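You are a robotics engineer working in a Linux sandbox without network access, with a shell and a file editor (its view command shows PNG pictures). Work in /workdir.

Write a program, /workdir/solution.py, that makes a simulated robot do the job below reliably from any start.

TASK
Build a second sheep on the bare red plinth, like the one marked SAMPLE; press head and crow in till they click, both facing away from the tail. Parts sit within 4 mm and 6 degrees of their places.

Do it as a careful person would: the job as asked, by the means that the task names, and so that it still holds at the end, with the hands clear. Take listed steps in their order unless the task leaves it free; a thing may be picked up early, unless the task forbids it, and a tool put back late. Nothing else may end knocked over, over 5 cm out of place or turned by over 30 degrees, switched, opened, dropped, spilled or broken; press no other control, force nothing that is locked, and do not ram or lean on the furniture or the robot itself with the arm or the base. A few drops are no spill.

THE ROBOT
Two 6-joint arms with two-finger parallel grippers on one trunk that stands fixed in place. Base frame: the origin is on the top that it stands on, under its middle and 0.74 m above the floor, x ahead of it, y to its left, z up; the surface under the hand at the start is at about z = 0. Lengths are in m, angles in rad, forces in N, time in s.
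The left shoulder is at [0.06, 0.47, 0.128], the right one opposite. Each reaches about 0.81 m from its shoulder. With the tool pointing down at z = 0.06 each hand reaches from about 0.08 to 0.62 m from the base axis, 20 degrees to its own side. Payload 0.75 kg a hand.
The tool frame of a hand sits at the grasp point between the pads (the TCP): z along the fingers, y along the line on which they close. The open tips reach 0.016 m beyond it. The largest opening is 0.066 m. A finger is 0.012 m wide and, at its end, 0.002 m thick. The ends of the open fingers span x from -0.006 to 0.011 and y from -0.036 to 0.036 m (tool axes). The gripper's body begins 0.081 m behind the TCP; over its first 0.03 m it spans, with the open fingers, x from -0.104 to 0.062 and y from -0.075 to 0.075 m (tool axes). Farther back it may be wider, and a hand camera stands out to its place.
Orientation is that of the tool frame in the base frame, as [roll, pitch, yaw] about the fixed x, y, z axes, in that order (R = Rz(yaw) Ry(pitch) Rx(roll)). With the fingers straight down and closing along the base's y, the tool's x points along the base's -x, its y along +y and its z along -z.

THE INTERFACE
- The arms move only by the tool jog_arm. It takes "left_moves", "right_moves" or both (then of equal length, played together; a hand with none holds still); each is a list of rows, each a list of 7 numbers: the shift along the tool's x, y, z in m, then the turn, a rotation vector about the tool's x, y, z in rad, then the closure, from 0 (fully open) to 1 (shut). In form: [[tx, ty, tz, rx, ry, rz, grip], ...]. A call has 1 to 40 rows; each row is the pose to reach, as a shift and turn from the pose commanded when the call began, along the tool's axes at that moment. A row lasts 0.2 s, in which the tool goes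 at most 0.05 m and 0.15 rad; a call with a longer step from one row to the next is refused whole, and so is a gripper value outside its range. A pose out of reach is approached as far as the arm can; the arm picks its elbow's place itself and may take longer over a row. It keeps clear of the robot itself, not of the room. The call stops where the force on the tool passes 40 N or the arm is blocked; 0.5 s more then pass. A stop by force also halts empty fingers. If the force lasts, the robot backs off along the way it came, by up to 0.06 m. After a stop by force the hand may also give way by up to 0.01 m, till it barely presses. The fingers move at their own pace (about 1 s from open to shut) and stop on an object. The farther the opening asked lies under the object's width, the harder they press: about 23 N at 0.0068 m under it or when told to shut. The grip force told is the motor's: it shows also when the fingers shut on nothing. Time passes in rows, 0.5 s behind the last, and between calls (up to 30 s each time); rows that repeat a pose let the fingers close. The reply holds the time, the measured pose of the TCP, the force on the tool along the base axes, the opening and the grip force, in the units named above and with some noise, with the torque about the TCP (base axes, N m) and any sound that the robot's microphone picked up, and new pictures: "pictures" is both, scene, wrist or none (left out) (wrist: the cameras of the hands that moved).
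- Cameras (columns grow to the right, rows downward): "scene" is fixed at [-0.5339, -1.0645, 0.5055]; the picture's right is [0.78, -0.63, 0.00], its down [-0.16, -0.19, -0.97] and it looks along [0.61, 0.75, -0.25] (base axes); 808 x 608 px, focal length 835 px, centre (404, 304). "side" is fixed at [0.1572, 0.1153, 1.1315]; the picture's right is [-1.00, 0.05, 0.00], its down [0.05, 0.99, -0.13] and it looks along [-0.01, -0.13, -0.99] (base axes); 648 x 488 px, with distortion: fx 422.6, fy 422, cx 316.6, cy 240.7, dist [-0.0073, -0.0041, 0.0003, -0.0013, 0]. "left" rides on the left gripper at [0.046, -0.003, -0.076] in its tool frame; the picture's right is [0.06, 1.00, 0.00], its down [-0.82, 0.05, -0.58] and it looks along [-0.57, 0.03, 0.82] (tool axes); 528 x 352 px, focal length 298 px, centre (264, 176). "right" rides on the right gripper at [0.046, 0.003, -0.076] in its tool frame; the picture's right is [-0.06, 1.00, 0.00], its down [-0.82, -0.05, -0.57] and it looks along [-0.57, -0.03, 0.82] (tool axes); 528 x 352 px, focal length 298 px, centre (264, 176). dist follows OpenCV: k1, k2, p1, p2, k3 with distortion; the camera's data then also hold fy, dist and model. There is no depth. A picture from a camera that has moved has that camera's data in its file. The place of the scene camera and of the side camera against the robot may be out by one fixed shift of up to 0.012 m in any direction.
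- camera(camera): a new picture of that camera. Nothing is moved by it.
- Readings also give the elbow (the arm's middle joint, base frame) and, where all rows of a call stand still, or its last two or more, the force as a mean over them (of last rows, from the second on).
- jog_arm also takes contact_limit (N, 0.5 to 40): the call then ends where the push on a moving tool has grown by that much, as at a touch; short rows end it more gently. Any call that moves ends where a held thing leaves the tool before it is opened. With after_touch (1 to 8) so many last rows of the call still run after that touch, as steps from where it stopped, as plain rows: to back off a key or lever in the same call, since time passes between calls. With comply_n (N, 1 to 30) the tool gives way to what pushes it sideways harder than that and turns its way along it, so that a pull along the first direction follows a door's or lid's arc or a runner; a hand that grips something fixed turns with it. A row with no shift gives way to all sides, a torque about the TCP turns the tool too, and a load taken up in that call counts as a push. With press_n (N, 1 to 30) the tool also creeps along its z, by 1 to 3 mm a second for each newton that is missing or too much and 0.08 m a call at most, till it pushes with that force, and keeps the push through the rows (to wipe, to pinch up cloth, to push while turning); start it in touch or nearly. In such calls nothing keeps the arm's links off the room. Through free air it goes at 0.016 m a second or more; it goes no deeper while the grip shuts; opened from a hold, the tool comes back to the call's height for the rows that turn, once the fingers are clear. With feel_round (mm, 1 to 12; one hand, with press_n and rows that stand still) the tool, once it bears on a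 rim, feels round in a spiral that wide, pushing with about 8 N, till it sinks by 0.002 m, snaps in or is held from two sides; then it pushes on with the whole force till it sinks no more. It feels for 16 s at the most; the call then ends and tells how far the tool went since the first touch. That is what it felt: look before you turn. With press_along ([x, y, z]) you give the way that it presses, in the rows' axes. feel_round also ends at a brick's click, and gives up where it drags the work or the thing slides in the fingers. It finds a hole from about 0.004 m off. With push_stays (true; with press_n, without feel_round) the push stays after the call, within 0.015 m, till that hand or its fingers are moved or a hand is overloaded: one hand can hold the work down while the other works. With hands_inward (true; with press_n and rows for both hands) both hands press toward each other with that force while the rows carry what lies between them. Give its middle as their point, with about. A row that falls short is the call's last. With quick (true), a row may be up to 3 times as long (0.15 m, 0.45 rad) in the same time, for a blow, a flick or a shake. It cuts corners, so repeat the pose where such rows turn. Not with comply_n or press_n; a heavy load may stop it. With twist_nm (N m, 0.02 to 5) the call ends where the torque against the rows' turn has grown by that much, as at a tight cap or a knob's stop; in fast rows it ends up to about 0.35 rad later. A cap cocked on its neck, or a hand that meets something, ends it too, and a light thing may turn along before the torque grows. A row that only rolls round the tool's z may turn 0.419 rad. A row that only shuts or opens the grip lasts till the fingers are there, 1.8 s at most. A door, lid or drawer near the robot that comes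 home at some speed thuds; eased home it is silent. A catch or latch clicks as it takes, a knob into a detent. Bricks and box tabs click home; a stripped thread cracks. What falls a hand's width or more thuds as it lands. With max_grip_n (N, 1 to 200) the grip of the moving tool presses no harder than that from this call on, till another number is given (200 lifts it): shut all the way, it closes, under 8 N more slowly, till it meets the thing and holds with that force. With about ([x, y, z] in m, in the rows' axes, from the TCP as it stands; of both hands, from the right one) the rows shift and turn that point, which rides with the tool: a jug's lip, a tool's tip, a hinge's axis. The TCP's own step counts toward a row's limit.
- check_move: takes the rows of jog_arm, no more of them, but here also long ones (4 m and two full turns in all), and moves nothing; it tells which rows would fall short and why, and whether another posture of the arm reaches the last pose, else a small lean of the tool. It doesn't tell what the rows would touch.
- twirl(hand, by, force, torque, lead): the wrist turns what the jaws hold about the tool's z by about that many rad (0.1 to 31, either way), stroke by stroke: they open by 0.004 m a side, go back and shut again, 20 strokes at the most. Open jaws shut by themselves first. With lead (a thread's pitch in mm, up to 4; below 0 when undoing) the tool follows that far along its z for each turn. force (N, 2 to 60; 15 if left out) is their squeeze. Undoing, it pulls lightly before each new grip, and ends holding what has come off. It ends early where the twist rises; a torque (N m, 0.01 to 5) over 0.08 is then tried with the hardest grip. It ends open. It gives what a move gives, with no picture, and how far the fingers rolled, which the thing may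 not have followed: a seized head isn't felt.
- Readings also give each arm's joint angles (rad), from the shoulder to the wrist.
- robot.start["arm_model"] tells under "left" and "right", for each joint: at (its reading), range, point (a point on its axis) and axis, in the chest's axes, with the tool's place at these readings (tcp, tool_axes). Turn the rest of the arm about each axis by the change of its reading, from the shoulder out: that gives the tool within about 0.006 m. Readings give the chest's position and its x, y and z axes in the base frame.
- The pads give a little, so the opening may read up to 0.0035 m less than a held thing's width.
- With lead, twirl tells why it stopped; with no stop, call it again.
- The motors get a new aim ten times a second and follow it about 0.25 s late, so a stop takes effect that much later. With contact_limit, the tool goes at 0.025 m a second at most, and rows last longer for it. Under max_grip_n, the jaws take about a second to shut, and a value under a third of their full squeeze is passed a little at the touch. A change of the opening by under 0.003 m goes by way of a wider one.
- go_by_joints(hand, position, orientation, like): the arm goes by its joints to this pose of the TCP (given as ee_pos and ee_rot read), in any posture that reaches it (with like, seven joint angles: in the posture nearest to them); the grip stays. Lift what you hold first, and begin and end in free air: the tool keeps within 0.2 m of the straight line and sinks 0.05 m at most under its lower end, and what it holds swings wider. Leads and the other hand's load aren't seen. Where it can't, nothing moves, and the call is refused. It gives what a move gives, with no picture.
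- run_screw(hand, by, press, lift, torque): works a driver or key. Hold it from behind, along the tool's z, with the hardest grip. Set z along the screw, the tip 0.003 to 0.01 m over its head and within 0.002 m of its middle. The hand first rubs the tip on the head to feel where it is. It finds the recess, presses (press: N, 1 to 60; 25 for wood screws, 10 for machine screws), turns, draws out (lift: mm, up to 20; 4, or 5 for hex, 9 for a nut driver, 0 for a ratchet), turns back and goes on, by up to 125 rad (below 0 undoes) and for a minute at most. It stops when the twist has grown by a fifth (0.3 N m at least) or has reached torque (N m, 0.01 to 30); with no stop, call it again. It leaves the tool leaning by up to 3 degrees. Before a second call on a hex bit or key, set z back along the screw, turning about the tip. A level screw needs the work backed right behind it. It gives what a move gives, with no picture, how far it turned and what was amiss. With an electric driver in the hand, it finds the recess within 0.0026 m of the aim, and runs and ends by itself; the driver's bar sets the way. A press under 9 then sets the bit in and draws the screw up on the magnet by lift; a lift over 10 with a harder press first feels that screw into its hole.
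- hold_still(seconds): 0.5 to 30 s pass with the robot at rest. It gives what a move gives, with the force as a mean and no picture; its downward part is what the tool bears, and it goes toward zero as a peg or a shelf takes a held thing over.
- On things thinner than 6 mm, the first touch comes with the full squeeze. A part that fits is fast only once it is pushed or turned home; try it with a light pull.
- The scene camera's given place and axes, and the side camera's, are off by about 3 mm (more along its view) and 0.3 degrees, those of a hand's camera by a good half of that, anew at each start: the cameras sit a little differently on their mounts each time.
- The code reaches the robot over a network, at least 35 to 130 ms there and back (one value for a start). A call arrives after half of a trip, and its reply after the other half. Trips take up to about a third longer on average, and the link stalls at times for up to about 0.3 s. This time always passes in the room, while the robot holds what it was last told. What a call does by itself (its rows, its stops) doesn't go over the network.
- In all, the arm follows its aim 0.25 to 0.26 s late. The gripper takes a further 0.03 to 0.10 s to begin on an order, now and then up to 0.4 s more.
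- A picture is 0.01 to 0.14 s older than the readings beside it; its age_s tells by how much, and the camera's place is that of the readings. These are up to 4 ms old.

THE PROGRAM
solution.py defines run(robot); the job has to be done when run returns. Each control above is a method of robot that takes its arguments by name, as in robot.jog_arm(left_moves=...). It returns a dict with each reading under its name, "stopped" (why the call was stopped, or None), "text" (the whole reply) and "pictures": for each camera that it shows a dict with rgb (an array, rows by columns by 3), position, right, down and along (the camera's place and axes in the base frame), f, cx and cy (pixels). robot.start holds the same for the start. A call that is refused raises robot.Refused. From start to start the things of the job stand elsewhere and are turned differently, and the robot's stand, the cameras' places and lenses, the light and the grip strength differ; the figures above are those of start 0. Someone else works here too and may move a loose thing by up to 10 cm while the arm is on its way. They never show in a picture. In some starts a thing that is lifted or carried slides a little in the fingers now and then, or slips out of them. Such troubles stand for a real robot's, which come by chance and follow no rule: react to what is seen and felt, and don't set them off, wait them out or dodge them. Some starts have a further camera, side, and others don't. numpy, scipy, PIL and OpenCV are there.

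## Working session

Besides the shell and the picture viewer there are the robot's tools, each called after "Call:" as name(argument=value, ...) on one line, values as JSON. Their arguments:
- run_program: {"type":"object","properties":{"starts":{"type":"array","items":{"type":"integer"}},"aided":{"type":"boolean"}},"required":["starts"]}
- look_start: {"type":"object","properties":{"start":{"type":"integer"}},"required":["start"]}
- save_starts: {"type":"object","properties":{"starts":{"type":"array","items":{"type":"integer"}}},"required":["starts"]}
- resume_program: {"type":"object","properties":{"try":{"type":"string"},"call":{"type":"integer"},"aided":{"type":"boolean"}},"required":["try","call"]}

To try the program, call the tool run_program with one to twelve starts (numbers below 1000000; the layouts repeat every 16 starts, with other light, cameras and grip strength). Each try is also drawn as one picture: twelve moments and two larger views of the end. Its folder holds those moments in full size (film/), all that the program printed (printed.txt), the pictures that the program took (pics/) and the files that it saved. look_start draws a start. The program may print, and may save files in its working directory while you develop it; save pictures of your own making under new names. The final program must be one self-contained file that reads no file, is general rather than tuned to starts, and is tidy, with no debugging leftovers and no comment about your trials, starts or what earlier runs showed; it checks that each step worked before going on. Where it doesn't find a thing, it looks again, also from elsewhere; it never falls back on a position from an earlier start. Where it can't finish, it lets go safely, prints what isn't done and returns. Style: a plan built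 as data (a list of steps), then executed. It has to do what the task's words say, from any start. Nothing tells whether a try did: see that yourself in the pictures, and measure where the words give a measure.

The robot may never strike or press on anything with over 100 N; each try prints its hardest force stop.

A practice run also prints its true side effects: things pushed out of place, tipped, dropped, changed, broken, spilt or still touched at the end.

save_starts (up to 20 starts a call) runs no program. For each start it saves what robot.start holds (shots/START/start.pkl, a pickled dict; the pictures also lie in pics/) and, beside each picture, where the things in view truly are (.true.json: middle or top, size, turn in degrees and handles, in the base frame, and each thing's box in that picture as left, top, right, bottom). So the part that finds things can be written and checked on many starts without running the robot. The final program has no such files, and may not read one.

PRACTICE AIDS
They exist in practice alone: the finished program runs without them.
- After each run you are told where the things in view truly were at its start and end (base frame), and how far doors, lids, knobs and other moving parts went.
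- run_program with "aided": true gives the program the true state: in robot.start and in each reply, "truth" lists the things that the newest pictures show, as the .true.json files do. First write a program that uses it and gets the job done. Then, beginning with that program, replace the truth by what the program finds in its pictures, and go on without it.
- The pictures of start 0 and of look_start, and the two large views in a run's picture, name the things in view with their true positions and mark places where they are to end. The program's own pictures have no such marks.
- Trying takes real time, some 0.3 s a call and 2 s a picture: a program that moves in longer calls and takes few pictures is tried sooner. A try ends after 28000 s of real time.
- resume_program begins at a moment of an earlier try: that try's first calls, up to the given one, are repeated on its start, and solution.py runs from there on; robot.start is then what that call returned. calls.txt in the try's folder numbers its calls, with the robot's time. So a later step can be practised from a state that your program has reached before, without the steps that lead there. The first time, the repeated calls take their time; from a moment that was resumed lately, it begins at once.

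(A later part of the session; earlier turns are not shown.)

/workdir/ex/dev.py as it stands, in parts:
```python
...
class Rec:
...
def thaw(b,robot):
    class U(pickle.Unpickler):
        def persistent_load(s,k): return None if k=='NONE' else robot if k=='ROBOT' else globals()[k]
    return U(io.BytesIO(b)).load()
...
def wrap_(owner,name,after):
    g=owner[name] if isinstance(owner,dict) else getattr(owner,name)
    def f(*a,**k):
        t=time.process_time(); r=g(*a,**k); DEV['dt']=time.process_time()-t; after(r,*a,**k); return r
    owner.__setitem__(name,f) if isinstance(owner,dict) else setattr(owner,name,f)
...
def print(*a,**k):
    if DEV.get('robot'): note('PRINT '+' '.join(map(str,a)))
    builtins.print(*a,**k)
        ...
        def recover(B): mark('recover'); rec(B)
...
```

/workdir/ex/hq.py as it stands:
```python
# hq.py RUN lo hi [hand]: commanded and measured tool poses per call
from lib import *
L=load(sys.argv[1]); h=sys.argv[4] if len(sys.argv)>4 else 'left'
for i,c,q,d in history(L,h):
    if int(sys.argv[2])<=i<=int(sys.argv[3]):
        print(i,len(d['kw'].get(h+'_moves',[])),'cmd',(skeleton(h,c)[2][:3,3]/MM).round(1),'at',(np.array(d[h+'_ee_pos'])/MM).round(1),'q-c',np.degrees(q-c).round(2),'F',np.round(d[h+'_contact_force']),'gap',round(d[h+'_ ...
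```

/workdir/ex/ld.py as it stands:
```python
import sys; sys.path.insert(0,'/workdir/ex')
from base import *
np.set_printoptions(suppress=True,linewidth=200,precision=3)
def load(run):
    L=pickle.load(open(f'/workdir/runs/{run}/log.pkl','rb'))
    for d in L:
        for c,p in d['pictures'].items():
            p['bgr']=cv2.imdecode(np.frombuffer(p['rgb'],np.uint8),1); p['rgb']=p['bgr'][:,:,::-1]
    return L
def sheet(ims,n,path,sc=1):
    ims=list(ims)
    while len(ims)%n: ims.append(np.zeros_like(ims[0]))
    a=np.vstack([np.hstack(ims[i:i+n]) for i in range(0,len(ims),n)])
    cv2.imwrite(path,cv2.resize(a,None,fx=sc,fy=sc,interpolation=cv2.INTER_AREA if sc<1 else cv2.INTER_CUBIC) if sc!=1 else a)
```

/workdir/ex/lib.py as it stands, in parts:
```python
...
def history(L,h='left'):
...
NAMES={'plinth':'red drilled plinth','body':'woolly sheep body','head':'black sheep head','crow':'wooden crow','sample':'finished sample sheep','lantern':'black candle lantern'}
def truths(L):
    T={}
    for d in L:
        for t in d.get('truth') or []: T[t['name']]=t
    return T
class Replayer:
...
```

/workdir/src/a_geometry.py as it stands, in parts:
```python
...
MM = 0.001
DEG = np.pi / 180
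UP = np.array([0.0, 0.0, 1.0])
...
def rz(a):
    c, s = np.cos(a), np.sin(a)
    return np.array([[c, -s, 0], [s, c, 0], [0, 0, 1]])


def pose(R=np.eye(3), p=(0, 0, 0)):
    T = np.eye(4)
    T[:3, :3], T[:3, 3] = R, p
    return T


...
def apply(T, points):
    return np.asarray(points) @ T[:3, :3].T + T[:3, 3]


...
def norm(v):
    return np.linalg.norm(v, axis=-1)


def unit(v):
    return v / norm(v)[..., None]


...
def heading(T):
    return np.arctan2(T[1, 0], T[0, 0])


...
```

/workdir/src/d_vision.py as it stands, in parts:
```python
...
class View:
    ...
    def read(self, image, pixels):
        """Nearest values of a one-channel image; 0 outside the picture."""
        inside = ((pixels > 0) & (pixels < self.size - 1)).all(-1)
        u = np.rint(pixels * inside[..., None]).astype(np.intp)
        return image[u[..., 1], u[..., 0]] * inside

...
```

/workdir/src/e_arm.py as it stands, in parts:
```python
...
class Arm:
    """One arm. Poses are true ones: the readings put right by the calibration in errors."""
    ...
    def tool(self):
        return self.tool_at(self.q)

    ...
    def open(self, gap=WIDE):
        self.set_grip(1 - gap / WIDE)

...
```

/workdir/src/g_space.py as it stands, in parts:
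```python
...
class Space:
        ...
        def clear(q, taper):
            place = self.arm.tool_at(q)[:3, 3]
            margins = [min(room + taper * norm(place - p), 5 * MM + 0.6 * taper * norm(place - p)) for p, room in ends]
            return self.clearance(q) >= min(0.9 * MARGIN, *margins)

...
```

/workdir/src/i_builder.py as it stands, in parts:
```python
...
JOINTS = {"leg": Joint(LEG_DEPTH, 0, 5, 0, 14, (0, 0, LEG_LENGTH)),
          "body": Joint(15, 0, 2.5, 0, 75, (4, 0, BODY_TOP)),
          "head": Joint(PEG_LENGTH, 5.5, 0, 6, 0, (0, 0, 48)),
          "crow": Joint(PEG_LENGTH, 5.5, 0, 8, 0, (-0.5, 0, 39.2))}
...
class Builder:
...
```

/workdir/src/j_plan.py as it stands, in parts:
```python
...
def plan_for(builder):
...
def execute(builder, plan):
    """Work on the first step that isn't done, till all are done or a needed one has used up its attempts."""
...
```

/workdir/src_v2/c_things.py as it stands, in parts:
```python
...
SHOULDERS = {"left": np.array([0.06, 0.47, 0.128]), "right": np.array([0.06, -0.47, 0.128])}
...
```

```bash
cd /workdir && cat > ex/hj.py <<'EOF'
# hj.py RUN lo hi [hand]: commanded and measured joints per call
from lib import *
L=load(sys.argv[1]); h=sys.argv[4] if len(sys.argv)>4 else 'left'
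for i,c,q,d in history(L,h):
    if int(sys.argv[2])<=i<=int(sys.argv[3]):
        j=np.degrees(np.array(d[h+'_joint angles']))
        print(i,len(d['kw'].get(h+'_moves',[])),'c',np.degrees(c[[1,2,4]]).round(2),'q',np.degrees(q[[1,2,4]]).round(2),'j',j[[1,3,5]].round(1),'at',(np.array(d[h+'_ee_pos'])/MM).round(1),'F',np.round(d[h+'_contact_force']),'t',round(d['time'],1))
EOF
export OMP_NUM_THREADS=1; python ex/hj.py 017_start7 119 157 | cut -c1-150; python - <<'EOF'
import pickle
L=pickle.load(open('/workdir/runs/017_start7/log.pkl','rb'))
print(L[134]['text'][:900]); print(L[143]['text'][:300])
EOF
```

```text
119 2 c [ 48.16  30.25 101.12] q [ 48.33  30.99 101.5 ] j [ 48.1  31.4 101.2] at [382.3  17.3 139.2] F [-8. 11. -2.] t 198.1
121 3 c [40.18 41.59 96.11] q [43.2  40.93 96.81] j [43.1 41.1 96.6] at [380.6  30.5 137.2] F [ 13. -20.   5.] t 199.4
122 1 c [39.96 43.32 94.59] q [42.93 43.04 94.97] j [42.9 43.  94.9] at [380.6  30.5 128.8] F [ 13. -20.   3.] t 200.2
123 8 c [39.81 45.03 93.03] q [43.16 44.29 93.88] j [43.1 44.4 93.8] at [379.1  29.6 120.2] F [ 14. -20.   3.] t 202.4
124 1 c [39.77 45.49 92.62] q [43.04 44.63 93.5 ] j [43.  44.6 93.5] at [379.2  29.4 119.5] F [ 14. -20.   3.] t 203.1
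125 1 c [39.75 45.91 92.22] q [43.01 45.08 93.07] j [43.  45.1 93.1] at [379.2  29.4 117.4] F [ 14. -20.   2.] t 203.9
126 1 c [39.73 46.32 91.82] q [42.95 45.53 92.69] j [43.  45.5 92.7] at [379.   29.4 115.6] F [ 14. -19.   2.] t 204.6
127 1 c [39.72 46.73 91.43] q [42.61 46.55 91.84] j [42.6 46.6 91.8] at [378.4  29.5 113.5] F [ 13. -17.   3.] t 205.4
128 1 c [39.71 47.12 91.04] q [42.15 47.35 91.09] j [42.2 47.2 91.2] at [378.3  29.4 113.7] F [ 13. -18.   5.] t 206.1
129 1 c [39.71 47.51 90.66] q [41.78 48.02 90.63] j [41.8 48.  90.6] at [377.9  29.9 113.7] F [-2.  2. -4.] t 206.9
130 1 c [39.71 47.89 90.28] q [41.74 48.04 90.65] j [41.8 48.  90.7] at [377.8  30.  114. ] F [  7. -11.   2.] t 207.7
131 5 c [39.32 40.13 97.22] q [41.98 40.21 97.49] j [42.  40.3 97.4] at [377.1  28.8 152.6] F [-2.  2. -6.] t 209.2
132 4 c [ 44.47  26.81 109.05] q [ 45.    26.84 109.26] j [ 44.9  26.9 109.1] at [383.3  43.1 192.2] F [-11.  15.  -6.] t 210.8
134 2 c [45.49 36.29 98.75] q [46.82 34.61 99.72] j [46.7 34.7 99.6] at [376.4  17.4 135.2] F [ 2. -3.  4.] t 212.0
136 3 c [39.48 42.9  95.29] q [42.79 42.17 95.82] j [42.8 42.1 95.8] at [380.6  30.9 134.6] F [ 14. -21.   5.] t 213.3
137 1 c [39.3  44.57 93.8 ] q [42.13 44.68 93.97] j [42.2 44.6 93.9] at [380.3  32.4 127.8] F [ 13. -20.   4.] t 214.1
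138 8 c [39.18 46.22 92.27] q [41.98 46.35 92.4 ] j [42.  46.4 92.4] at [378.6  31.1 120.5] F [ 4. -7. -3.] t 216.2
139 1 c [39.16 46.64 91.87] q [42.   46.25 92.47] j [41.9 46.4 92.4] at [378.6  31.  120.8] F [  6. -10.  -1.] t 217.0
140 1 c [39.14 47.05 91.47] q [41.95 46.32 92.31] j [41.9 46.4 92.2] at [378.8  30.7 120.9] F [ 11. -15.   3.] t 217.8
141 1 c [39.13 47.45 91.08] q [41.89 46.5  91.91] j [41.9 46.5 91.9] at [379.2  30.  120.6] F [ 11. -16.   3.] t 218.5
142 6 c [42.74 37.98 98.76] q [43.51 37.92 99.21] j [43.5 38.  99.2] at [378.5  28.7 149.9] F [-12.  17.  -7.] t 220.3
143 3 c [ 39.66  30.52 107.02] q [ 41.76  32.78 105.93] j [ 41.9  32.5 106.1] at [380.8  45.9 192.6] F [-0.  0. -6.] t 221.5
145 3 c [ 47.1   33.35 100.1 ] q [ 48.72  31.34 101.76] j [ 48.6  31.5 101.6] at [376.6  15.4 133.6] F [-12.  17.  -4.] t 222.9
147 3 c [39.31 43.13 95.31] q [42.98 41.52 96.34] j [43.  41.4 96.4] at [379.4  29.8 136.2] F [ 15. -21.   4.] t 224.3
148 1 c [39.14 44.79 93.83] q [42.45 43.69 94.65] j [42.4 43.8 94.5] at [380.   31.2 129.9] F [ 13. -20.   4.] t 225.1
149 8 c [39.02 46.44 92.3 ] q [41.97 46.23 92.82] j [42.1 46.1 92.9] at [377.9  31.9 121.2] F [ 12. -16.   2.] t 227.2
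150 1 c [39.   46.87 91.9 ] q [41.97 46.19 92.86] j [42.  46.1 92.9] at [377.9  31.9 121.4] F [  9. -10.  -0.] t 228.0
151 1 c [38.98 47.28 91.5 ] q [42.   46.15 92.63] j [42.  46.1 92.6] at [378.4  31.1 121.3] F [ 12. -17.   4.] t 228.8
152 1 c [38.97 47.67 91.11] q [42.03 46.64 92.23] j [42.  46.8 92.1] at [378.1  31.2 118.5] F [ 12. -18.   3.] t 229.5
153 1 c [38.97 48.07 90.73] q [41.81 47.77 91.44] j [41.8 47.8 91.4] at [377.7  32.2 114.7] F [ 14. -18.   3.] t 230.3
154 1 c [38.97 48.45 90.34] q [41.73 47.91 91.14] j [41.7 47.9 91.1] at [378.   31.7 114.7] F [ 12. -17.   3.] t 231.0
155 1 c [38.97 48.83 89.96] q [41.74 47.95 90.93] j [41.7 48.  90.9] at [378.2  31.1 114.4] F [ 11. -15.   3.] t 231.8
156 1 c [38.97 49.19 89.59] q [41.68 48.06 90.72] j [41.7 48.  90.7] at [378.4  30.8 114.4] F [ 10. -14.   3.] t 232.6
157 1 c [38.97 49.53 89.24] q [41.64 48.13 90.56] j [41.7 48.1 90.5] at [378.5  30.5 114.4] F [ 11. -16.   5.] t 233.3
time: 212.0
left_ee_pos: [0.3764, 0.0174, 0.1352]
left_ee_rot: [-3.093, -0.01, -0.356]
left_contact_force: [1.8, -3.0, 4.3]
left_torque: [0.21, 0.06, 0.02]
left_finger_gap: 0.0085
left_finger_force: 33.0
left_joint angles: [0.977, 0.815, 0.0, 0.606, -0.047, 1.738, -2.527]
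left_elbow: [0.2051, 0.255, 0.2899]
right_ee_pos: [0.322, -0.4707, 0.3227]
right_ee_rot: [-3.135, 0.0, -3.119]
right_contact_force: [0.4, -0.2, 0.3]
right_torque: [0.01, -0.02, -0.02]
right_finger_gap: 0.0659
right_finger_force: 0.0
right_joint angles: [0.003, -0.276, 0.0, 1.543, -0.007, 1.874, -0.023]
right_elbow: [0.0361, -0.4702, 0.433]
left joints allow a turn about the tool's z of: [0.524, -5.585]
chest position: [0.0001, -0.0001, 0.1279]
chest axes: [[1.0, 0.0, 0.0], [0.0, 1.0, 0.0], [0.0, 0.0, 1.0]]
time: 221.5
left_ee_pos: [0.3808, 0.0459, 0.1926]
left_ee_rot: [-3.107, -0.026, -0.096]
left_contact_force: [-0.2, 0.0, -5.9]
left_torque: [-0.19, -0.18, -0.04]
left_finger_gap: 0.0085
left_finger_force: 32.8
left_joint angles: [0.939, 0.731, 0.0, 0.567, -0.045, 1.852, -2.313]
left_elbow: [0.204, 0.
```

```bash
cd /workdir && cat > ex/te.py <<'EOF'
# te.py RUN lo hi: estimated minus true place of the load relative to its host, at each check of the load
from lib import *
import io,contextlib
exec(open('/workdir/ex/dev.py').read())
NM=dict(NAMES,leg='black dowel leg')
def cl(r,B,arm,view,*a):
    R=DEV['robot']; t=arm.load; tr=R.L[R.i].get('truth') or []
    mine=[x for x in tr if x['name']==NM[t.name]]; host=[x for x in tr if x['name']==NM[t.host.name]] or [truths(R.L[:R.i])[NM[t.host.name]]]
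    if not mine or R.i<lo: return
    m=min(mine,key=lambda x:norm(x['centre']-t.middle)); h=host[0]; H=t.host.pose; a=np.round((h['yaw']*DEG-heading(H))/np.pi)*np.pi
    F=rz(h['yaw']*DEG-a).T; true=F@(np.array(m['centre'])-h['centre']); est=H[:3,:3].T@(t.middle-t.host.middle)
    OUT.append(f"c{R.i} {t.name} true {(true/MM).round(1)} err {((est-true)/MM).round(1)} tilt true {m['tilt']} est {np.degrees(t.pose[:2,2]@H[:2,:2]).round(1)} hosterr {((t.host.middle-h['centre'])/MM).round(1)}")
wrap_(Builder,'check_load',cl)
def _sn(v,B,arm):
    if DEV['robot'].i>hi: raise SystemExit
wrap_(Builder,'snap',_sn)
for a in sys.argv[1:]:
    run_,r=a.split(':'); lo,hi=map(int,r.split('-')); R=DEV['robot']=Replayer(load(run_)); OUT=[run_]
    C=pickle.load(open(f"/workdir/runs/{run_}/checks.pkl",'rb')); base=C[0][0]; k=max(i for i in C if C[i][0]-base<=lo)
    B=thaw(C[k][2],R); R.i=C[k][0]-base; R.arms=B.arms; R.last=B.left.reply
    try:
        with contextlib.redirect_stdout(io.StringIO()):
            if C[k][1]=='recover': B.recover()
            execute(B,plan_for(B))
    except SystemExit: pass
    except Exception as e: traceback.print_exc(limit=-3)
    builtins.print('\n'.join(OUT))
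EOF
export OMP_NUM_THREADS=1; python ex/te.py 017_start7:80-175 017_start4:60-105; python ex/zf.py plinth 017_start7:118-135 017_start4:73-89 > /dev/null; python ex/rp.py 017_start4 70 90 3 >/dev/null; cp v/a.png v/b.png; python ex/rp.py 017_start7 117 133 3 > /dev/null; python -c "
import cv2,numpy as np; cv2.imwrite('/workdir/v/a.png',np.vstack([cv2.imread('/workdir/v/a.png'),cv2.imread('/workdir/v/b.png')]))"
```

```text
017_start7
c80 leg true [23.8 22.9 83. ] err [-0.3  0.3  0.1] tilt true 1 est [0.3 0.1] hosterr [ 2.2 -2.4 -0.3]
c116 leg true [-221.3  -95.5   69. ] err [-0.6  1.2 -0.4] tilt true 0 est [-0.2 -0.3] hosterr [ 2.4 -2.3 -0.1]
c118 leg true [ 16.1 -11.3 135. ] err [-0.  -0.2  0.6] tilt true 0 est [ 0.1 -0.1] hosterr [ 2.2 -1.9 -0.1]
c120 leg true [ 44.8 -10.7  83. ] err [-0.8 -0.4  0.2] tilt true 1 est [-0.2 -0.2] hosterr [ 2.8 -2.8  0.1]
c133 leg true [ 20.4  -5.  136. ] err [-0.3 -0.4 -0.1] tilt true 0 est [ 0.4 -0.4] hosterr [ 2.7 -2.5  0.1]
c135 leg true [ 44.4 -17.8  79. ] err [-0.5  0.2  0.3] tilt true 0 est [ 0.3 -0. ] hosterr [ 2.8 -3.1 -0.1]
c144 leg true [ 16.9  -7.4 137. ] err [-0.3  0.2 -0.3] tilt true 1 est [-0.4 -0.1] hosterr [ 2.4 -3.1 -0.3]
c146 leg true [ 45.4 -18.   77. ] err [-0.6  0.3  0.3] tilt true 1 est [0.8 0.4] hosterr [ 2.9 -3.2  0.3]
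c160 leg true [ 19.1  -6.8 133. ] err [-0.1 -0.4  0.1] tilt true 0 est [0.4 0.2] hosterr [ 2.7 -3.2 -0.2]
c162 leg true [ 47.  -15.2  79. ] err [-1.1 -0.5  0.6] tilt true 0 est [0.3 0.1] hosterr [ 2.8 -3.1  0.3]
017_start4
c71 leg true [196.4  -6.6  67. ] err [ 0.5 -0.8 -0.2] tilt true 0 est [-0.2  0.5] hosterr [-1.5  1.4 -0.4]
c73 leg true [ 15.1   9.3 135. ] err [ 0.5 -2.5  0.5] tilt true 1 est [0.3 0.3] hosterr [-1.5  1.4 -0.4]
c75 leg true [18.   8.7 80. ] err [ 1.8 -2.6  0.9] tilt true 0 est [0.2 0.5] hosterr [-2.5 -1.3  0.1]
c87 leg true [ 15.4  11.3 135. ] err [ 2.4 -2.7 -0.9] tilt true 0 est [0.1 0.1] hosterr [-2.5 -1.3  0.1]
c89 leg true [14.3 10.5 82. ] err [ 2.  -3.3  0.5] tilt true 1 est [-0.1  0.7] hosterr [-2.5 -1.3  0.1]
c101 leg true [ 16.2  10.1 136. ] err [ 3.  -2.3 -0.7] tilt true 1 est [-0.3  0.4] hosterr [-2.5 -1.3  0.1]
c103 leg true [16.2 10.1 80. ] err [ 3.  -2.2  0.8] tilt true 1 est [-0.1  0.7] hosterr [-2.7 -1.6  0. ]
```

View /workdir/v/a.png

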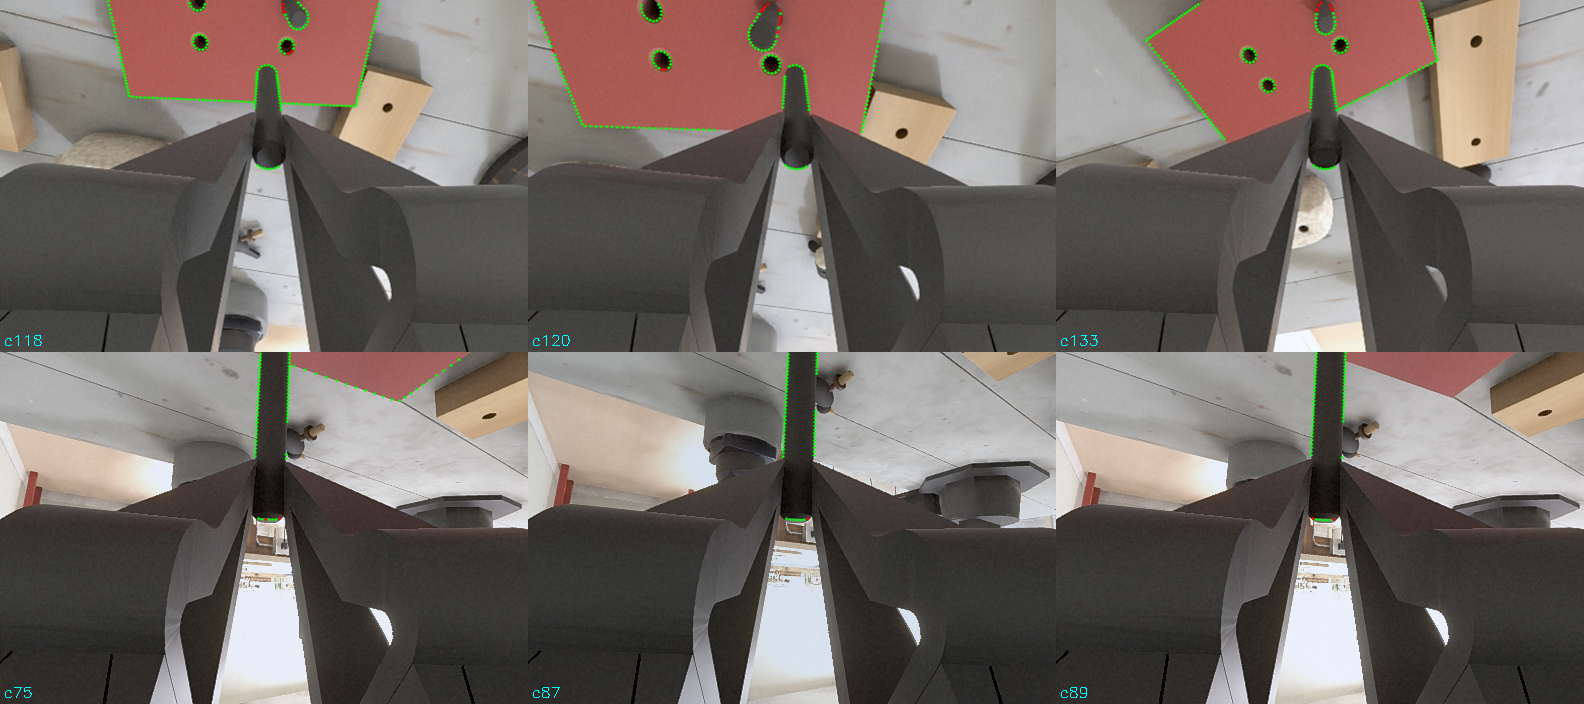

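```bash
cd /workdir && cat > ex/ins.py <<'EOF'
# ins.py RUN...: path of the pin's tip relative to its hole during each insertion (replayed)
from lib import *
import io,contextlib
exec(open('/workdir/ex/dev.py').read())
P=[]; _t=Builder.thread; _s=Arm.send; S={}
def send(a,*x,**k):
    _s(a,*x,**k)
    if S.get('on') and a.load:
        t=a.load; tip=apply(t.pose,UP*t.shape.low[2]); hole=apply(S['seat'],UP*t.shape.low[2]); r=unit((tip-SHOULDERS[a.hand])*[1,1,0]); F=np.array([r,np.cross(UP,r),UP])
        P.append((*(F@(tip-hole)/MM),a.force[2],np.degrees(F[0]@t.pose[:3,2]),np.degrees(F[1]@t.pose[:3,2])))
def th(B,arm,seat):
    P.clear(); S.update(on=1,seat=arm.load.host.pose@seat); ok='ok  '; j=JOINTS[arm.load.name]
    try: _t(B,arm,seat)
    except Setback: ok='MISS'; raise
    finally:
        S['on']=0; p=np.array(P); p[:,2]-=j.sunk; p=p[(p[:,2]<1.5)&(p[:,2]>-7)]
        OUT.append(f"{run_[4:]} c{DEV['robot'].i} {arm.load.name} {ok} reach {norm((arm.tool[:3,3]-SHOULDERS[arm.hand])[:2]):.2f} "+' '.join(f"({x:.1f},{y:.1f},{z:.1f}|{f:.0f})" for x,y,z,f,a,b in p[:5])+(f" tilt {p[0,4]:.1f},{p[0,5]:.1f}" if len(p) else ''))
Builder.thread=th; Arm.send=send
for run_ in sys.argv[1:]:
    L=load(run_); C=pickle.load(open(f"/workdir/runs/{run_}/checks.pkl",'rb')); base=C[0][0]; OUT=[]
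    for k in C:
        if not C[k][1].startswith('put'): continue
        R=DEV['robot']=Replayer(L); B=thaw(C[k][2],R); R.i=C[k][0]-base; R.arms=B.arms; R.last=B.left.reply
        try: next(s for s in plan_for(B) if s.text==C[k][1]).act()
        except (SystemExit,Setback): pass
        except Exception as e: OUT.append(repr(e))
    builtins.print('\n'.join(OUT))
EOF
export OMP_NUM_THREADS=1; (python ex/ins.py 017_start7 017_start2 017_start5 > /tmp/a.txt &  python ex/ins.py 017_start3 017_start13 017_start15 > /tmp/b.txt; wait); cat /tmp/a.txt /tmp/b.txt | cut -c1-170
```

```text
start7 c98 leg ok   reach 0.56 (-1.1,0.5,0.8|1) (0.4,0.5,-0.1|4) (0.6,-0.2,-1.2|4) (2.0,0.5,-2.0|8) (1.5,0.4,-4.5|5) tilt 0.3,-0.3
start7 c130 leg MISS reach 0.55 (0.6,0.4,1.2|2) (0.5,0.2,-0.6|2) (0.3,-0.3,-2.7|3) (0.9,-0.6,-2.4|5) (0.5,-0.5,-2.4|-4) tilt 0.1,-0.3
start7 c141 leg MISS reach 0.55 
start7 c157 leg MISS reach 0.55 (-2.0,-0.1,-1.7|3) (-1.1,-0.1,-1.7|3) (-0.2,-0.3,-2.0|3) (0.3,-0.3,-2.0|3) (0.8,-0.4,-1.9|5) tilt 0.1,-0.0
start7 c175 leg MISS reach 0.55 (2.9,0.2,-0.2|3) (2.9,0.2,-0.3|5) (2.9,0.3,-0.4|6) (3.2,0.3,-0.4|9) tilt -0.5,-0.1
start7 c191 leg MISS reach 0.55 (0.2,-1.3,0.9|2) (0.4,-2.2,-0.4|4) (0.1,-1.9,-1.6|4) (0.4,-1.9,-1.6|5) (0.3,-1.7,-1.8|5) tilt -0.1,-0.3
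start7 c207 leg MISS reach 0.55 (1.6,1.2,0.5|4) (1.0,1.0,-1.7|4) (0.7,0.5,-2.4|4) (1.0,0.4,-2.5|6) (1.4,0.3,-2.6|7) tilt -0.3,-0.2
start7 c223 leg MISS reach 0.54 (-3.5,0.3,1.1|3) (-3.1,0.1,1.2|0) (-3.3,-0.2,-0.7|4) (-3.2,-0.3,-0.7|4) (-3.2,-0.2,-0.6|5) tilt 0.2,-0.1
start7 c240 leg MISS reach 0.55 (0.3,0.4,1.0|-2) (2.8,-0.3,0.9|3) (3.2,-0.4,0.4|1) (4.5,-0.6,-0.4|3) (4.3,-0.7,-0.8|6) tilt 0.8,-0.1
start7 c255 leg MISS reach 0.55 (0.4,-0.3,1.2|3) (0.4,-0.4,-1.1|3) (0.3,-0.5,-2.6|2) (0.2,-0.5,-2.6|3) (0.3,-0.4,-2.6|5) tilt -0.2,0.1
start7 c271 leg MISS reach 0.55 (0.5,-0.8,0.8|3) (0.2,-1.0,-1.8|4) (0.1,-0.9,-2.7|4) (0.1,-0.7,-2.7|4) (0.4,-0.8,-2.7|4) tilt 0.1,-0.2
start2 c123 leg ok   reach 0.51 (-0.8,0.1,1.4|3) (0.2,0.1,0.1|4) (-0.3,0.0,-2.2|4) (-0.3,-0.0,-5.1|4) (-0.2,0.3,-6.7|5) tilt -0.0,0.2
start2 c162 leg ok   reach 0.53 (-1.3,-0.8,0.9|-2) (-0.3,-0.8,-0.7|3) (0.4,-0.5,-2.2|8) (0.1,-0.1,-4.6|4) tilt 0.5,0.1
start2 c203 leg ok   reach 0.47 (0.4,0.3,0.8|5) (0.4,0.3,-1.5|4) (0.4,0.0,-2.3|8) (0.3,0.2,-5.7|5) tilt -0.2,-0.1
start2 c242 leg ok   reach 0.49 (0.4,-0.4,-0.4|4) (0.9,-0.4,-1.8|8) (0.8,0.2,-4.0|4) (1.1,-0.0,-5.9|4) tilt -0.1,0.3
start2 c277 body ok   reach 0.50 (0.5,-0.1,0.4|3) (0.4,-0.4,-1.6|3) (0.7,-0.3,-3.2|4) tilt 0.1,-0.1
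start2 c318 head ok   reach 0.47 (-0.1,0.1,0.9|4) (-0.4,-0.1,-1.0|4) (-0.1,-0.1,-3.2|4) (0.2,-0.2,-3.6|4) (0.3,-0.8,-4.5|6) tilt 0.1,-0.3
start2 c372 crow ok   reach 0.50 (1.2,0.3,-0.1|4) (0.6,-0.3,-1.6|4) (1.5,-0.2,-3.9|5) (1.0,-0.6,-4.9|4) tilt -0.2,-0.0
start5 c63 leg ok   reach 0.45 (-0.5,-0.1,1.1|5) (-0.5,-0.3,-0.2|4) (-0.7,-0.5,-2.3|5) (-0.3,-0.1,-4.1|6) (-0.1,-0.0,-5.9|5) tilt 0.1,0.1
start5 c105 leg ok   reach 0.47 (-0.3,-0.5,0.7|6) (-0.7,-0.8,-1.6|5) (-0.3,-0.2,-3.0|5) (-0.2,0.0,-5.4|5) tilt 0.1,0.1
start5 c144 leg ok   reach 0.42 (-1.0,-0.2,1.1|5) (-0.1,-0.7,1.5|4) (0.5,-0.7,-0.6|3) (0.2,-0.2,-2.3|6) (0.6,0.0,-2.6|8) tilt 0.1,0.1
start5 c185 leg ok   reach 0.44 (-0.7,-0.2,1.0|-0) (0.9,-0.8,1.3|6) (1.0,-0.8,-0.6|4) (1.3,-0.8,-1.1|7) (1.5,-0.7,-2.8|6) tilt 0.1,-0.1
start5 c235 body ok   reach 0.44 (-0.0,-0.4,0.1|3) (-0.9,-0.6,-2.3|3) (-0.9,-0.5,-4.0|4) (-0.9,-0.4,-5.5|3) tilt 0.2,-0.0
start5 c274 head ok   reach 0.46 (0.7,-0.1,1.0|4) (0.7,-0.5,-1.2|3) (0.8,-1.0,-2.6|4) (1.0,-0.9,-4.5|5) (1.1,-0.8,-5.2|6) tilt -0.5,-0.4
start5 c344 crow ok   reach 0.42 (0.3,-0.4,0.6|4) (-0.4,-0.2,-2.5|4) (-0.1,-0.2,-4.7|3) (-0.0,-0.5,-6.2|4) tilt 0.1,-0.1
start3 c99 leg ok   reach 0.50 (-0.7,-0.0,1.1|5) (-0.2,-0.7,0.3|4) (-0.5,-0.6,-1.7|4) (0.1,-0.7,-2.5|8) (0.0,-0.5,-5.2|4) tilt -0.0,0.0
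start3 c136 leg ok   reach 0.50 (0.4,-0.6,-0.2|4) (0.9,-0.4,-0.8|7) (0.1,-0.0,-3.9|5) (-0.0,0.1,-5.2|5) (0.2,-0.1,-6.2|5) tilt 0.0,0.1
start3 c175 leg ok   reach 0.56 (1.3,-1.1,1.2|4) (1.1,-1.2,0.1|3) (0.5,-0.5,-1.7|5) (-0.1,0.1,-2.8|4) (0.2,0.0,-3.2|3) tilt -0.4,-0.0
start3 c210 leg ok   reach 0.56 (-0.4,-0.5,1.5|4) (-0.7,-0.5,-0.9|5) (0.1,-0.8,-2.2|4) (0.1,-0.9,-2.4|5) (0.5,-0.6,-4.4|5) tilt 0.1,-0.2
start3 c243 body ok   reach 0.53 (-0.0,-0.5,-0.8|2) (0.5,-0.0,-0.9|4) (0.2,0.0,-2.7|4) (-0.5,-0.1,-5.4|5) (0.5,-0.0,-6.8|4) tilt 0.4,-0.1
start3 c283 head ok   reach 0.56 (-0.3,-0.1,0.1|3) (-0.2,-0.3,-1.6|4) (-0.3,-0.7,-2.2|4) (0.0,-0.9,-3.6|5) (0.4,-0.9,-4.4|6) tilt -0.1,-0.1
start13 c125 leg ok   reach 0.48 (-0.9,0.7,0.2|4) (-0.6,0.3,-0.9|5) (-0.6,0.1,-3.2|5) (-0.3,0.0,-5.2|4) (-0.2,0.1,-6.3|5) tilt 0.2,0.2
start13 c161 leg ok   reach 0.50 (-0.6,0.1,0.3|4) (-0.2,0.2,-1.2|4) (0.1,-0.0,-2.1|6) (0.6,-0.1,-3.1|5) (0.3,-0.2,-6.4|4) tilt 0.3,0.1
start13 c199 leg ok   reach 0.44 (-0.3,0.3,-0.5|4) (-0.0,0.0,-2.8|6) (-0.2,0.0,-5.2|5) tilt -0.1,0.0
start13 c236 leg ok   reach 0.47 (1.2,-0.1,1.5|5) (0.9,-0.1,-0.1|4) (0.6,-0.2,-2.2|5) (0.5,-0.2,-4.7|5) tilt -0.2,-0.0
start13 c271 body ok   reach 0.47 (0.6,-0.2,-0.2|3) (0.8,0.1,-2.2|3) (0.2,-0.0,-4.5|3) (0.5,0.1,-6.1|2) tilt -0.2,-0.0
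start13 c314 head ok   reach 0.49 (-1.4,-0.8,1.1|3) (0.2,-0.7,0.3|4) (-0.2,-0.6,-1.7|4) (-0.2,-0.5,-3.5|6) (-0.1,-0.5,-3.8|6) tilt -0.0,0.0
start13 c394 crow ok   reach 0.45 (0.1,-0.5,-0.6|4) (0.2,-0.5,-3.7|3) (-0.0,-0.4,-5.1|4) tilt -0.2,-0.2
start15 c97 leg ok   reach 0.48 (0.2,0.4,0.8|5) (-0.1,0.3,-2.1|4) (-0.5,0.0,-4.9|4) (-0.3,-0.2,-5.8|6) tilt -0.0,0.0
start15 c136 leg ok   reach 0.51 (0.3,0.0,1.3|5) (0.1,-0.2,-1.5|7) (-0.1,-0.4,-3.5|5) (-0.1,-0.4,-5.2|4) (-0.1,-0.4,-6.8|5) tilt 0.0,-0.2
start15 c174 leg ok   reach 0.46 (-1.0,-0.9,-0.6|4) (-0.1,-1.1,-1.8|4) (-0.1,0.0,-4.0|4) (0.2,-0.1,-5.1|5) tilt -0.1,-0.1
start15 c213 leg ok   reach 0.49 (0.3,-0.5,0.1|5) (-0.1,-0.7,-1.9|5) (0.4,-0.7,-3.9|5) (0.4,-0.6,-5.9|5) tilt -0.1,-0.0
start15 c247 body ok   reach 0.48 (-0.4,-0.9,1.4|3) (-0.5,-0.4,-0.5|3) (0.4,-0.3,-1.8|4) (-0.2,-0.6,-4.7|4) (0.3,-0.5,-6.0|4) tilt 0.1,0.2
start15 c286 head ok   reach 0.49 (-0.2,-0.2,-1.2|3) (-0.3,-0.4,-2.3|4) (-0.6,-0.3,-3.4|4) (-0.3,-0.1,-4.3|7) (-0.3,-0.2,-4.9|7) tilt 0.2,-0.1
start15 c389 crow ok   reach 0.48 (-0.1,-0.6,1.5|5) (-0.4,-0.5,0.2|3) (-0.6,-0.4,-2.3|5) (-0.5,-0.5,-4.4|4) (-0.9,-0.5,-6.1|4) tilt 0.1,-0.2
```

```bash
cd /workdir && export OMP_NUM_THREADS=1; for s in 1 12; do sed -n '/turn the crow/,$p' runs/017_start$s/trace.txt | grep -v " body s=" | cut -c1-110 | head -24; done; tail -n +8 runs/017_start6/trace.txt | cut -c1-130 | head -22
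```

```text
c433 --- 17 turn the crow away from the tail (call 433)
c441 crow s=0.73/95 m=0.66 [-0.3  0.6  0. ] [ 0.  -0.3 -0. ]
c442 grasped crow gap 16.5
c443 crow* s=0.63/55 m=0.56 [-0.1  0.1  0.2] [-0.1 -0.1 -0.4]
c449 crow s=0.80/86 m=0.78 [ 0.1 -0.  15.1] [ 0.3 -0.2 -3.5]
c449 sits crow [ 0.3 -0.2  2. ][ 0.1 -0.  15.6] home=False
c449 --- 18 turn the crow away from the tail (call 449)
c458 crow s=0.76/105 m=0.71 [-0.   0.1  0.1] [-0.3  0.1 -0.4]
c459 grasped crow gap 16.5
c460 crow* s=0.69/64 m=0.61 [-0.1  0.1  0.2] [-0.2 -0.1 -0.4]
c461 heard: snap
c466 crow s=0.78/82 m=0.78 [-0.2 -0.4  9.9] [ 0.4 -0.1 -4.4]
c466 sits crow [ 0.4 -0.1  1.1][-0.2 -0.4 10.7] home=False
c466 --- 19 turn the crow away from the tail (call 466)
c474 crow s=0.80/110 m=0.76 [0.7 0.3 0.1] [-0.5  0.1 -0.9]
c475 grasped crow gap 16.5
c476 crow* s=0.70/64 m=0.62 [ 0.1  0.1 -0.3] [-0.2 -0.1 -0.4]
c482 crow s=0.84/84 m=0.81 [-0.2 -0.3  9.7] [ 0.4 -0.2 -4.3]
c482 sits crow [ 0.4 -0.2  1.2][-0.2 -0.3 10.6] home=False
c482 --- 20 turn the crow away from the tail (call 482)
c490 crow s=0.78/109 m=0.73 [0.4 0.3 0.1] [-0.3  0.3 -0.7]
c491 grasped crow gap 16.5
c492 crow* s=0.72/64 m=0.66 [ 0.1  0.1 -0.4] [-0.3 -0.1 -0.6]
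c498 crow s=0.81/81 m=0.80 [-0.2 -0.2  9.8] [ 0.4 -0.1 -4.4]
c555 --- 19 turn the crow away from the tail (call 555)
c564 crow s=0.75/103 m=0.69 [0.9 0.3 0.6] [-0.3 -0.4 -0.2]
c565 grasped crow gap 16.4
c566 crow* s=0.65/52 m=0.61 [-0.1 -0.1  0.2] [ 0.1 -0.1 -0.5]
c572 crow s=0.78/84 m=0.78 [ -0.1  -0.4 -12.7] [ 0.3  0.1 -3. ]
c572 sits crow [0.3 0.1 2.5][ -0.1  -0.4 -13.1] home=False
c572 --- 20 turn the crow away from the tail (call 572)
c579 crow s=0.78/98 m=0.74 [-0.   0.2  0.3] [-0.5 -0.5 -0.4]
c580 grasped crow gap 16.4
c581 crow* s=0.68/52 m=0.67 [-0.   0.2  0.1] [-0.3 -0.1 -0.6]
c582 heard: snap
c587 crow s=0.74/87 m=0.74 [  0.1  -0.6 -12.1] [ 0.4  0.1 -3.8]
c587 sits crow [0.4 0.1 1.7][  0.1  -0.6 -13.1] home=False
c587 --- 21 turn the crow away from the tail (call 587)
c594 crow s=0.77/98 m=0.73 [-0.2  0.3  0.1] [-0.5 -0.4 -0.5]
c597 grasped crow gap 16.4
c598 crow* s=0.69/54 m=0.66 [-0.   0.2  0. ] [-0.3 -0.1 -0.5]
c604 crow s=0.78/84 m=0.78 [  0.1  -0.6 -12.2] [ 0.5  0.  -3.7]
c604 sits crow [0.5 0.  1.8][  0.1  -0.6 -12.8] home=False
c604 --- 22 turn the crow away from the tail (call 604)
c612 crow s=0.79/100 m=0.75 [-0.1  0.3 -0.1] [-0.4 -0.4 -0.9]
c613 grasped crow gap 16.4
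c614 crow* s=0.71/55 m=0.69 [-0.   0.1  0.2] [-0.1 -0.  -0.5]
c620 crow s=0.79/85 m=0.78 [  0.1  -0.5 -12.2] [ 0.4  0.1 -3.6]
c15 search head s=0.66/35 m=0.67 at [170. -36.   7.] tilt 63
c20 search block s=0.72/72 m=0.67 at [ 304. -129.   12.] tilt 0
c22 search lantern s=0.85/64 m=0.85 at [ 304. -347.  114.] tilt 0
c22 search crow s=0.63/43 m=0.76 at [ 421. -149.   15.] tilt 96
c22 --- 2 lay the head ready (call 22)
c26 search block s=0.59/60 m=0.53 at [ 302. -116.   12.] tilt 0
c26 search head s=0.71/133 m=0.73 at [163. -34.  12.] tilt 68
c26 search crow -
c26 grip head 2.6s right cost 1.50 w22/36 at [-1. -1.  9.] slope 70 tilt 11
c26 --- 3 lay the crow ready (call 26)
c28 search block s=0.59/75 m=0.79 at [ 301. -116.   12.] tilt 0
c30 search crow s=0.70/170 m=0.72 at [ 418. -147.   10.] tilt 89
c30 grip crow 5.6s NONE
c30 grip crow 2.1s right cost 1.33 w16/30 at [-0. -1.  2.] slope 90 tilt 1
c33 crow s=0.70/280 m=0.72 [-0.5  0.  -0.2] [ 0.1 -0.8 -0.1]
c37 crow s=0.70/96 m=0.71 [ 0.1 -0.1  0.8] [-0.1  0.1  0.2]
c38 grasped crow gap 14.8
c40 crow* s=0.83/72 m=0.82 [0.8 0.8 0.4] [-0.   0.1  0.5]
c42 crow* s=0.81/69 m=0.82 [-0.2 -0.1  0.2] [-0.   0.1 -0. ]
c50 lower goal -6 got -2.1 F[-0.  1. 10.]
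c54 --- 4 lay the crow ready (call 54)
c58 search crow s=0.71/175 m=0.71 at [196.  91.   8.] tilt 88
```

```bash
cd /workdir && export OMP_NUM_THREADS=1; grep -h "sits crow\|sits head\|heard\|VERDICT" runs/017_start{1,12,2,4,5,8,13,14,15}/trace.txt | cut -c1-100 | sed 's/VERDICT.*\] b/VERDICT b/' | awk '!/home=False/ || n++<400' | uniq -f1 | awk '{k=$0; sub(/^c[0-9]+ /,"",k); print k}' | sed 's/sits //; s/ home=False//; s/  */ /g' | tr '\n' ';' | cut -c1-4200; echo; python ex/hq.py 017_start1 440 448 | cut -c1-150; sed -n '/c58 search/,$p' runs/017_start6/trace.txt | cut -c1-130 | head -9
```

```text
head [-0.1 0.1 4.9][ 0.2 -0.1 73.9];head [-0.1 -0.4 5.5][0.6 0.1 2.1];head [-0. -0.4 5.5][0.6 0.1 1.9];heard: snap;crow [ 0.3 -0.1 1.5][ 1.4 0.3 165.2];crow [ 0.3 -0.2 2. ][ 0.1 -0. 15.6];heard: snap;crow [ 0.4 -0.1 1.1][-0.2 -0.4 10.7];crow [ 0.4 -0.2 1.2][-0.2 -0.3 10.6];crow [ 0.4 -0.1 1.1][-0.2 -0.2 10.7];crow [0.3 0.1 1. ][ 0.2 -0.3 10.7];crow [0.3 0. 1.1][ 0.1 -0.3 10.6];crow [0.4 0.1 1.2][ 0.1 -0.2 10.7];crow [ 0.4 -0.1 1.2][-0.2 -0.4 10.6];crow [ 0.4 -0.1 1. ][-0.1 -0.3 10.7];crow [ 0.3 -0. 1. ][-0. -0.4 10.7];VERDICT b[ 5 -1 115]y-180t0 h[-46 0 162]y1;head [ 0.5 -0.1 4.1][ -0.6 0.8 -74.4];head [-0.1 0.4 4.7][-0.7 0.2 -2.5];head [-0.2 0.3 4.2][-0.6 0.2 -2.5];heard: snap;crow [ 0.3 -0.2 1.5][ -0.1 -0.1 -45.6];crow [0.3 0.1 2.5][ -0.1 -0.4 -13.1];heard: snap;crow [0.4 0.1 1.7][ 0.1 -0.6 -13.1];crow [0.5 0. 1.8][ 0.1 -0.6 -12.8];crow [0.4 0.1 1.9][ 0.1 -0.5 -12.9];crow [0.5 0. 1.5][ 0.1 -0.6 -12.9];crow [ 0.5 -0. 1.5][ 0. -0.5 -12.9];crow [0.5 0.1 1.6][ 0.2 -0.6 -12.9];crow [0.4 0.1 2. ][ 0.1 -0.3 -12.9];crow [ 0.4 -0. 1.4][ 0. -0.5 -12.9];crow [0.5 0.1 1.7][ 0.2 -0.6 -12.9];VERDICT b[ 5 0 115]y179t0 h[-45 0 162]y-2t;head [ 0.1 -0.2 5.5][ 1.1 -0. -0.8];head [-0.3 -0.5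 5.1][ 0.8 -0.1 -0.8];heard: snap;crow [-0.3 0. 1.5][ 0. -0.6 -4.8];crow [ 0.4 -0.2 2. ][ 0.4 -0.2 0.6];crow [-0. -0.5 1.1][0.1 0.1 1.1];heard: snap;VERDICT b[ 6 0 115]y-180t0 h[-45 0 162]y-1;head [-0.2 -0. 5.7][ 0.3 0.5 60.1];head [-0. -0.2 6.4][ 0. -0. 1.4];head [ 0.1 -0.1 6.8][-0. -0. 1.5];heard: snap;crow [ 0.1 -0.4 1.8][ 0.1 -0. 8. ];crow [0.1 0.2 2.7][ 0.4 0.1 -0.4];crow [-0.1 0.2 1.6][0.2 0.2 0.3];heard: snap;VERDICT b[ 5 -1 115]y0t0 h[-46 0 162]y0t1 ;head [-0.3 0.1 5.4][ -1.7 0.9 166.3];head [-0.1 -0.1 4.2][0.1 0.1 1.7];head [ 0.1 -0. 4.5][0.1 0.4 1.7];heard: snap;crow [0.4 0. 1.2][ -0. -0. -72.2];crow [-0.2 0.1 2.6][ 0. -0.2 -2.9];crow [-0.3 0.1 3.4][0.1 0. 0.3];crow [ 0.1 -0.3 1.2][-0.3 0.1 0.8];heard: snap;VERDICT b[ 6 0 115]y-179t0 h[-44 0 162]y1t;head [-0.7 -0.7 6.2][-0. -1.7 28.7];head [-0.4 0. 6.4][0.2 0.6 2.8];head [-0.4 0.1 6.5][-0.2 1.1 1. ];head [-0.3 0.2 6.1][-0.2 1.3 1.7];heard: snap;crow [-0.2 0.1 1.5][ -0.1 -0.6 -11.4];crow [-0.2 0. 3.2][ 0.1 -0.2 -0.8];crow [-0. -0.1 1.8][-0.3 0.2 -0.8];heard: snap;VERDICT b[ 5 -1 115]y0t0 h[-45 1 162]y-1t1;head [-0.6 -0.1 4.6][ -0.4 -1.2 -29.8];head [0.4 0.3 5.1][-0.4 -0.3 -2.9];head [0. 0. 5.3][ 0.1 0. -0.7];head [-0. 0. 5.][0.1 0. 0.2];heard: snap;crow [ 0.2 -0.2 2.2][ -0.4 -0.3 -76.6];crow [-0.2 -0.2 2.1][-0.3 -0.3 -2.2];crow [0.1 0.1 1.2][-0.3 0.4 -2.2];heard: snap;VERDICT b[ 6 -1 115]y1t0 h[-45 0 163]y0t1 ;head [-0.5 -0.2 4.6][-0.1 -0.9 60. ];head [-0.3 -0. 4.9][0.2 0. 2.1];head [-0.4 0. 4.5][0.2 0.2 2.6];head [-0.6 0.1 4.8][0. 0.1 1.3];head [-0.4 0.1 4.6][-0.1 0.3 1.8];heard: snap;crow [0.4 0.3 1.3][ 0.1 -0.4 -4.8];crow [-0.2 -0.2 4.2][-0.1 0. 0.4];crow [ 0.2 -0.2 1.7][-0.2 0.1 1. ];heard: snap;VERDICT b[ 5 0 115]y0t0 h[-45 0 162]y0t0 c;head [-0.4 -0. 5.7][ -0.4 -0.8 -44.4];head [0.2 0.2 6. ][-0.2 -0.6 -1.9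];head [-0.4 0.2 6. ][-0.3 -0.5 -1.6];heard: snap;crow [-0.3 0.2 2.4][ -0.7 -0. -89.1];crow [-0.1 -0. 2.7][-0.4 0. -0.7];crow [-0.2 0.2 1.6][-0.1 0.4 -0.8];heard: snap;VERDICT b[ 5 0 115]y179t0 h[-45 0 162]y-1t;

440 7 cmd [184.6  41.8 184.6] at [184.6  41.3 183.8] q-c [-0.17  0.34 -0.34  0.33  0.31 -0.25] F [0. 3. 1.] gap 33.9  
442 1 cmd [184.6  41.8 184.6] at [184.3  41.7 181.8] q-c [-0.2   0.55 -0.27  0.34  0.44 -0.29] F [-2.  8.  0.] gap 16.5  
444 35 cmd [181.9  34.7 200.8] at [183.6  33.3 181.1] q-c [ 0.11  2.46  0.05  0.11  0.21 -0.56] F [ 2. -9. -1.] gap 16.8  
445 1 cmd [183.6  33.2 195. ] at [183.6  33.5 181.7] q-c [-0.07  1.41  0.43  0.16  0.09  0.25] F [-0.  4. -4.] gap 16.8  
446 1 cmd [183.6  33.2 195. ] at [183.4  33.6 184.3] q-c [-0.06  1.45 -0.13  0.1   0.71  0.33] F [-3. 10. -7.] gap 33.9  
447 6 cmd [183.3  32.3 228.2] at [183.7  32.8 223.7] q-c [ 0.05  0.64 -0.09  0.04  0.5   0.16] F [-3. 17. -7.] gap 33.9  
448 1 cmd [183.3  32.3 228.2] at [183.4  32.9 224.2] q-c [ 0.04  0.64 -0.19 -0.01  0.63  0.14] F [-3.  8. -6.] gap 65.7  
c58 search crow s=0.71/175 m=0.71 at [196.  91.   8.] tilt 88
c58 grip crow 2.2s NONE
c58 grip crow 5.7s right cost 1.53 w16/30 at [ 0. -1.  2.] slope 100 tilt 12
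c61 crow s=0.75/303 m=0.76 [-0.1 -0.1 -0.1] [ 0.3 -0.5 -0.3]
c66 crow s=0.77/107 m=0.80 [0.2 0.2 0.8] [ 0.  0. -0.]
c67 grasped crow gap 14.9
c69 crow* s=0.76/69 m=0.87 [ 0.4 -0.7  1.1] [-0.  -0.   0.3]
c69 PRINT lay the crow ready: no place to put the crow down
c69 --- 5 recover (call 69)
```

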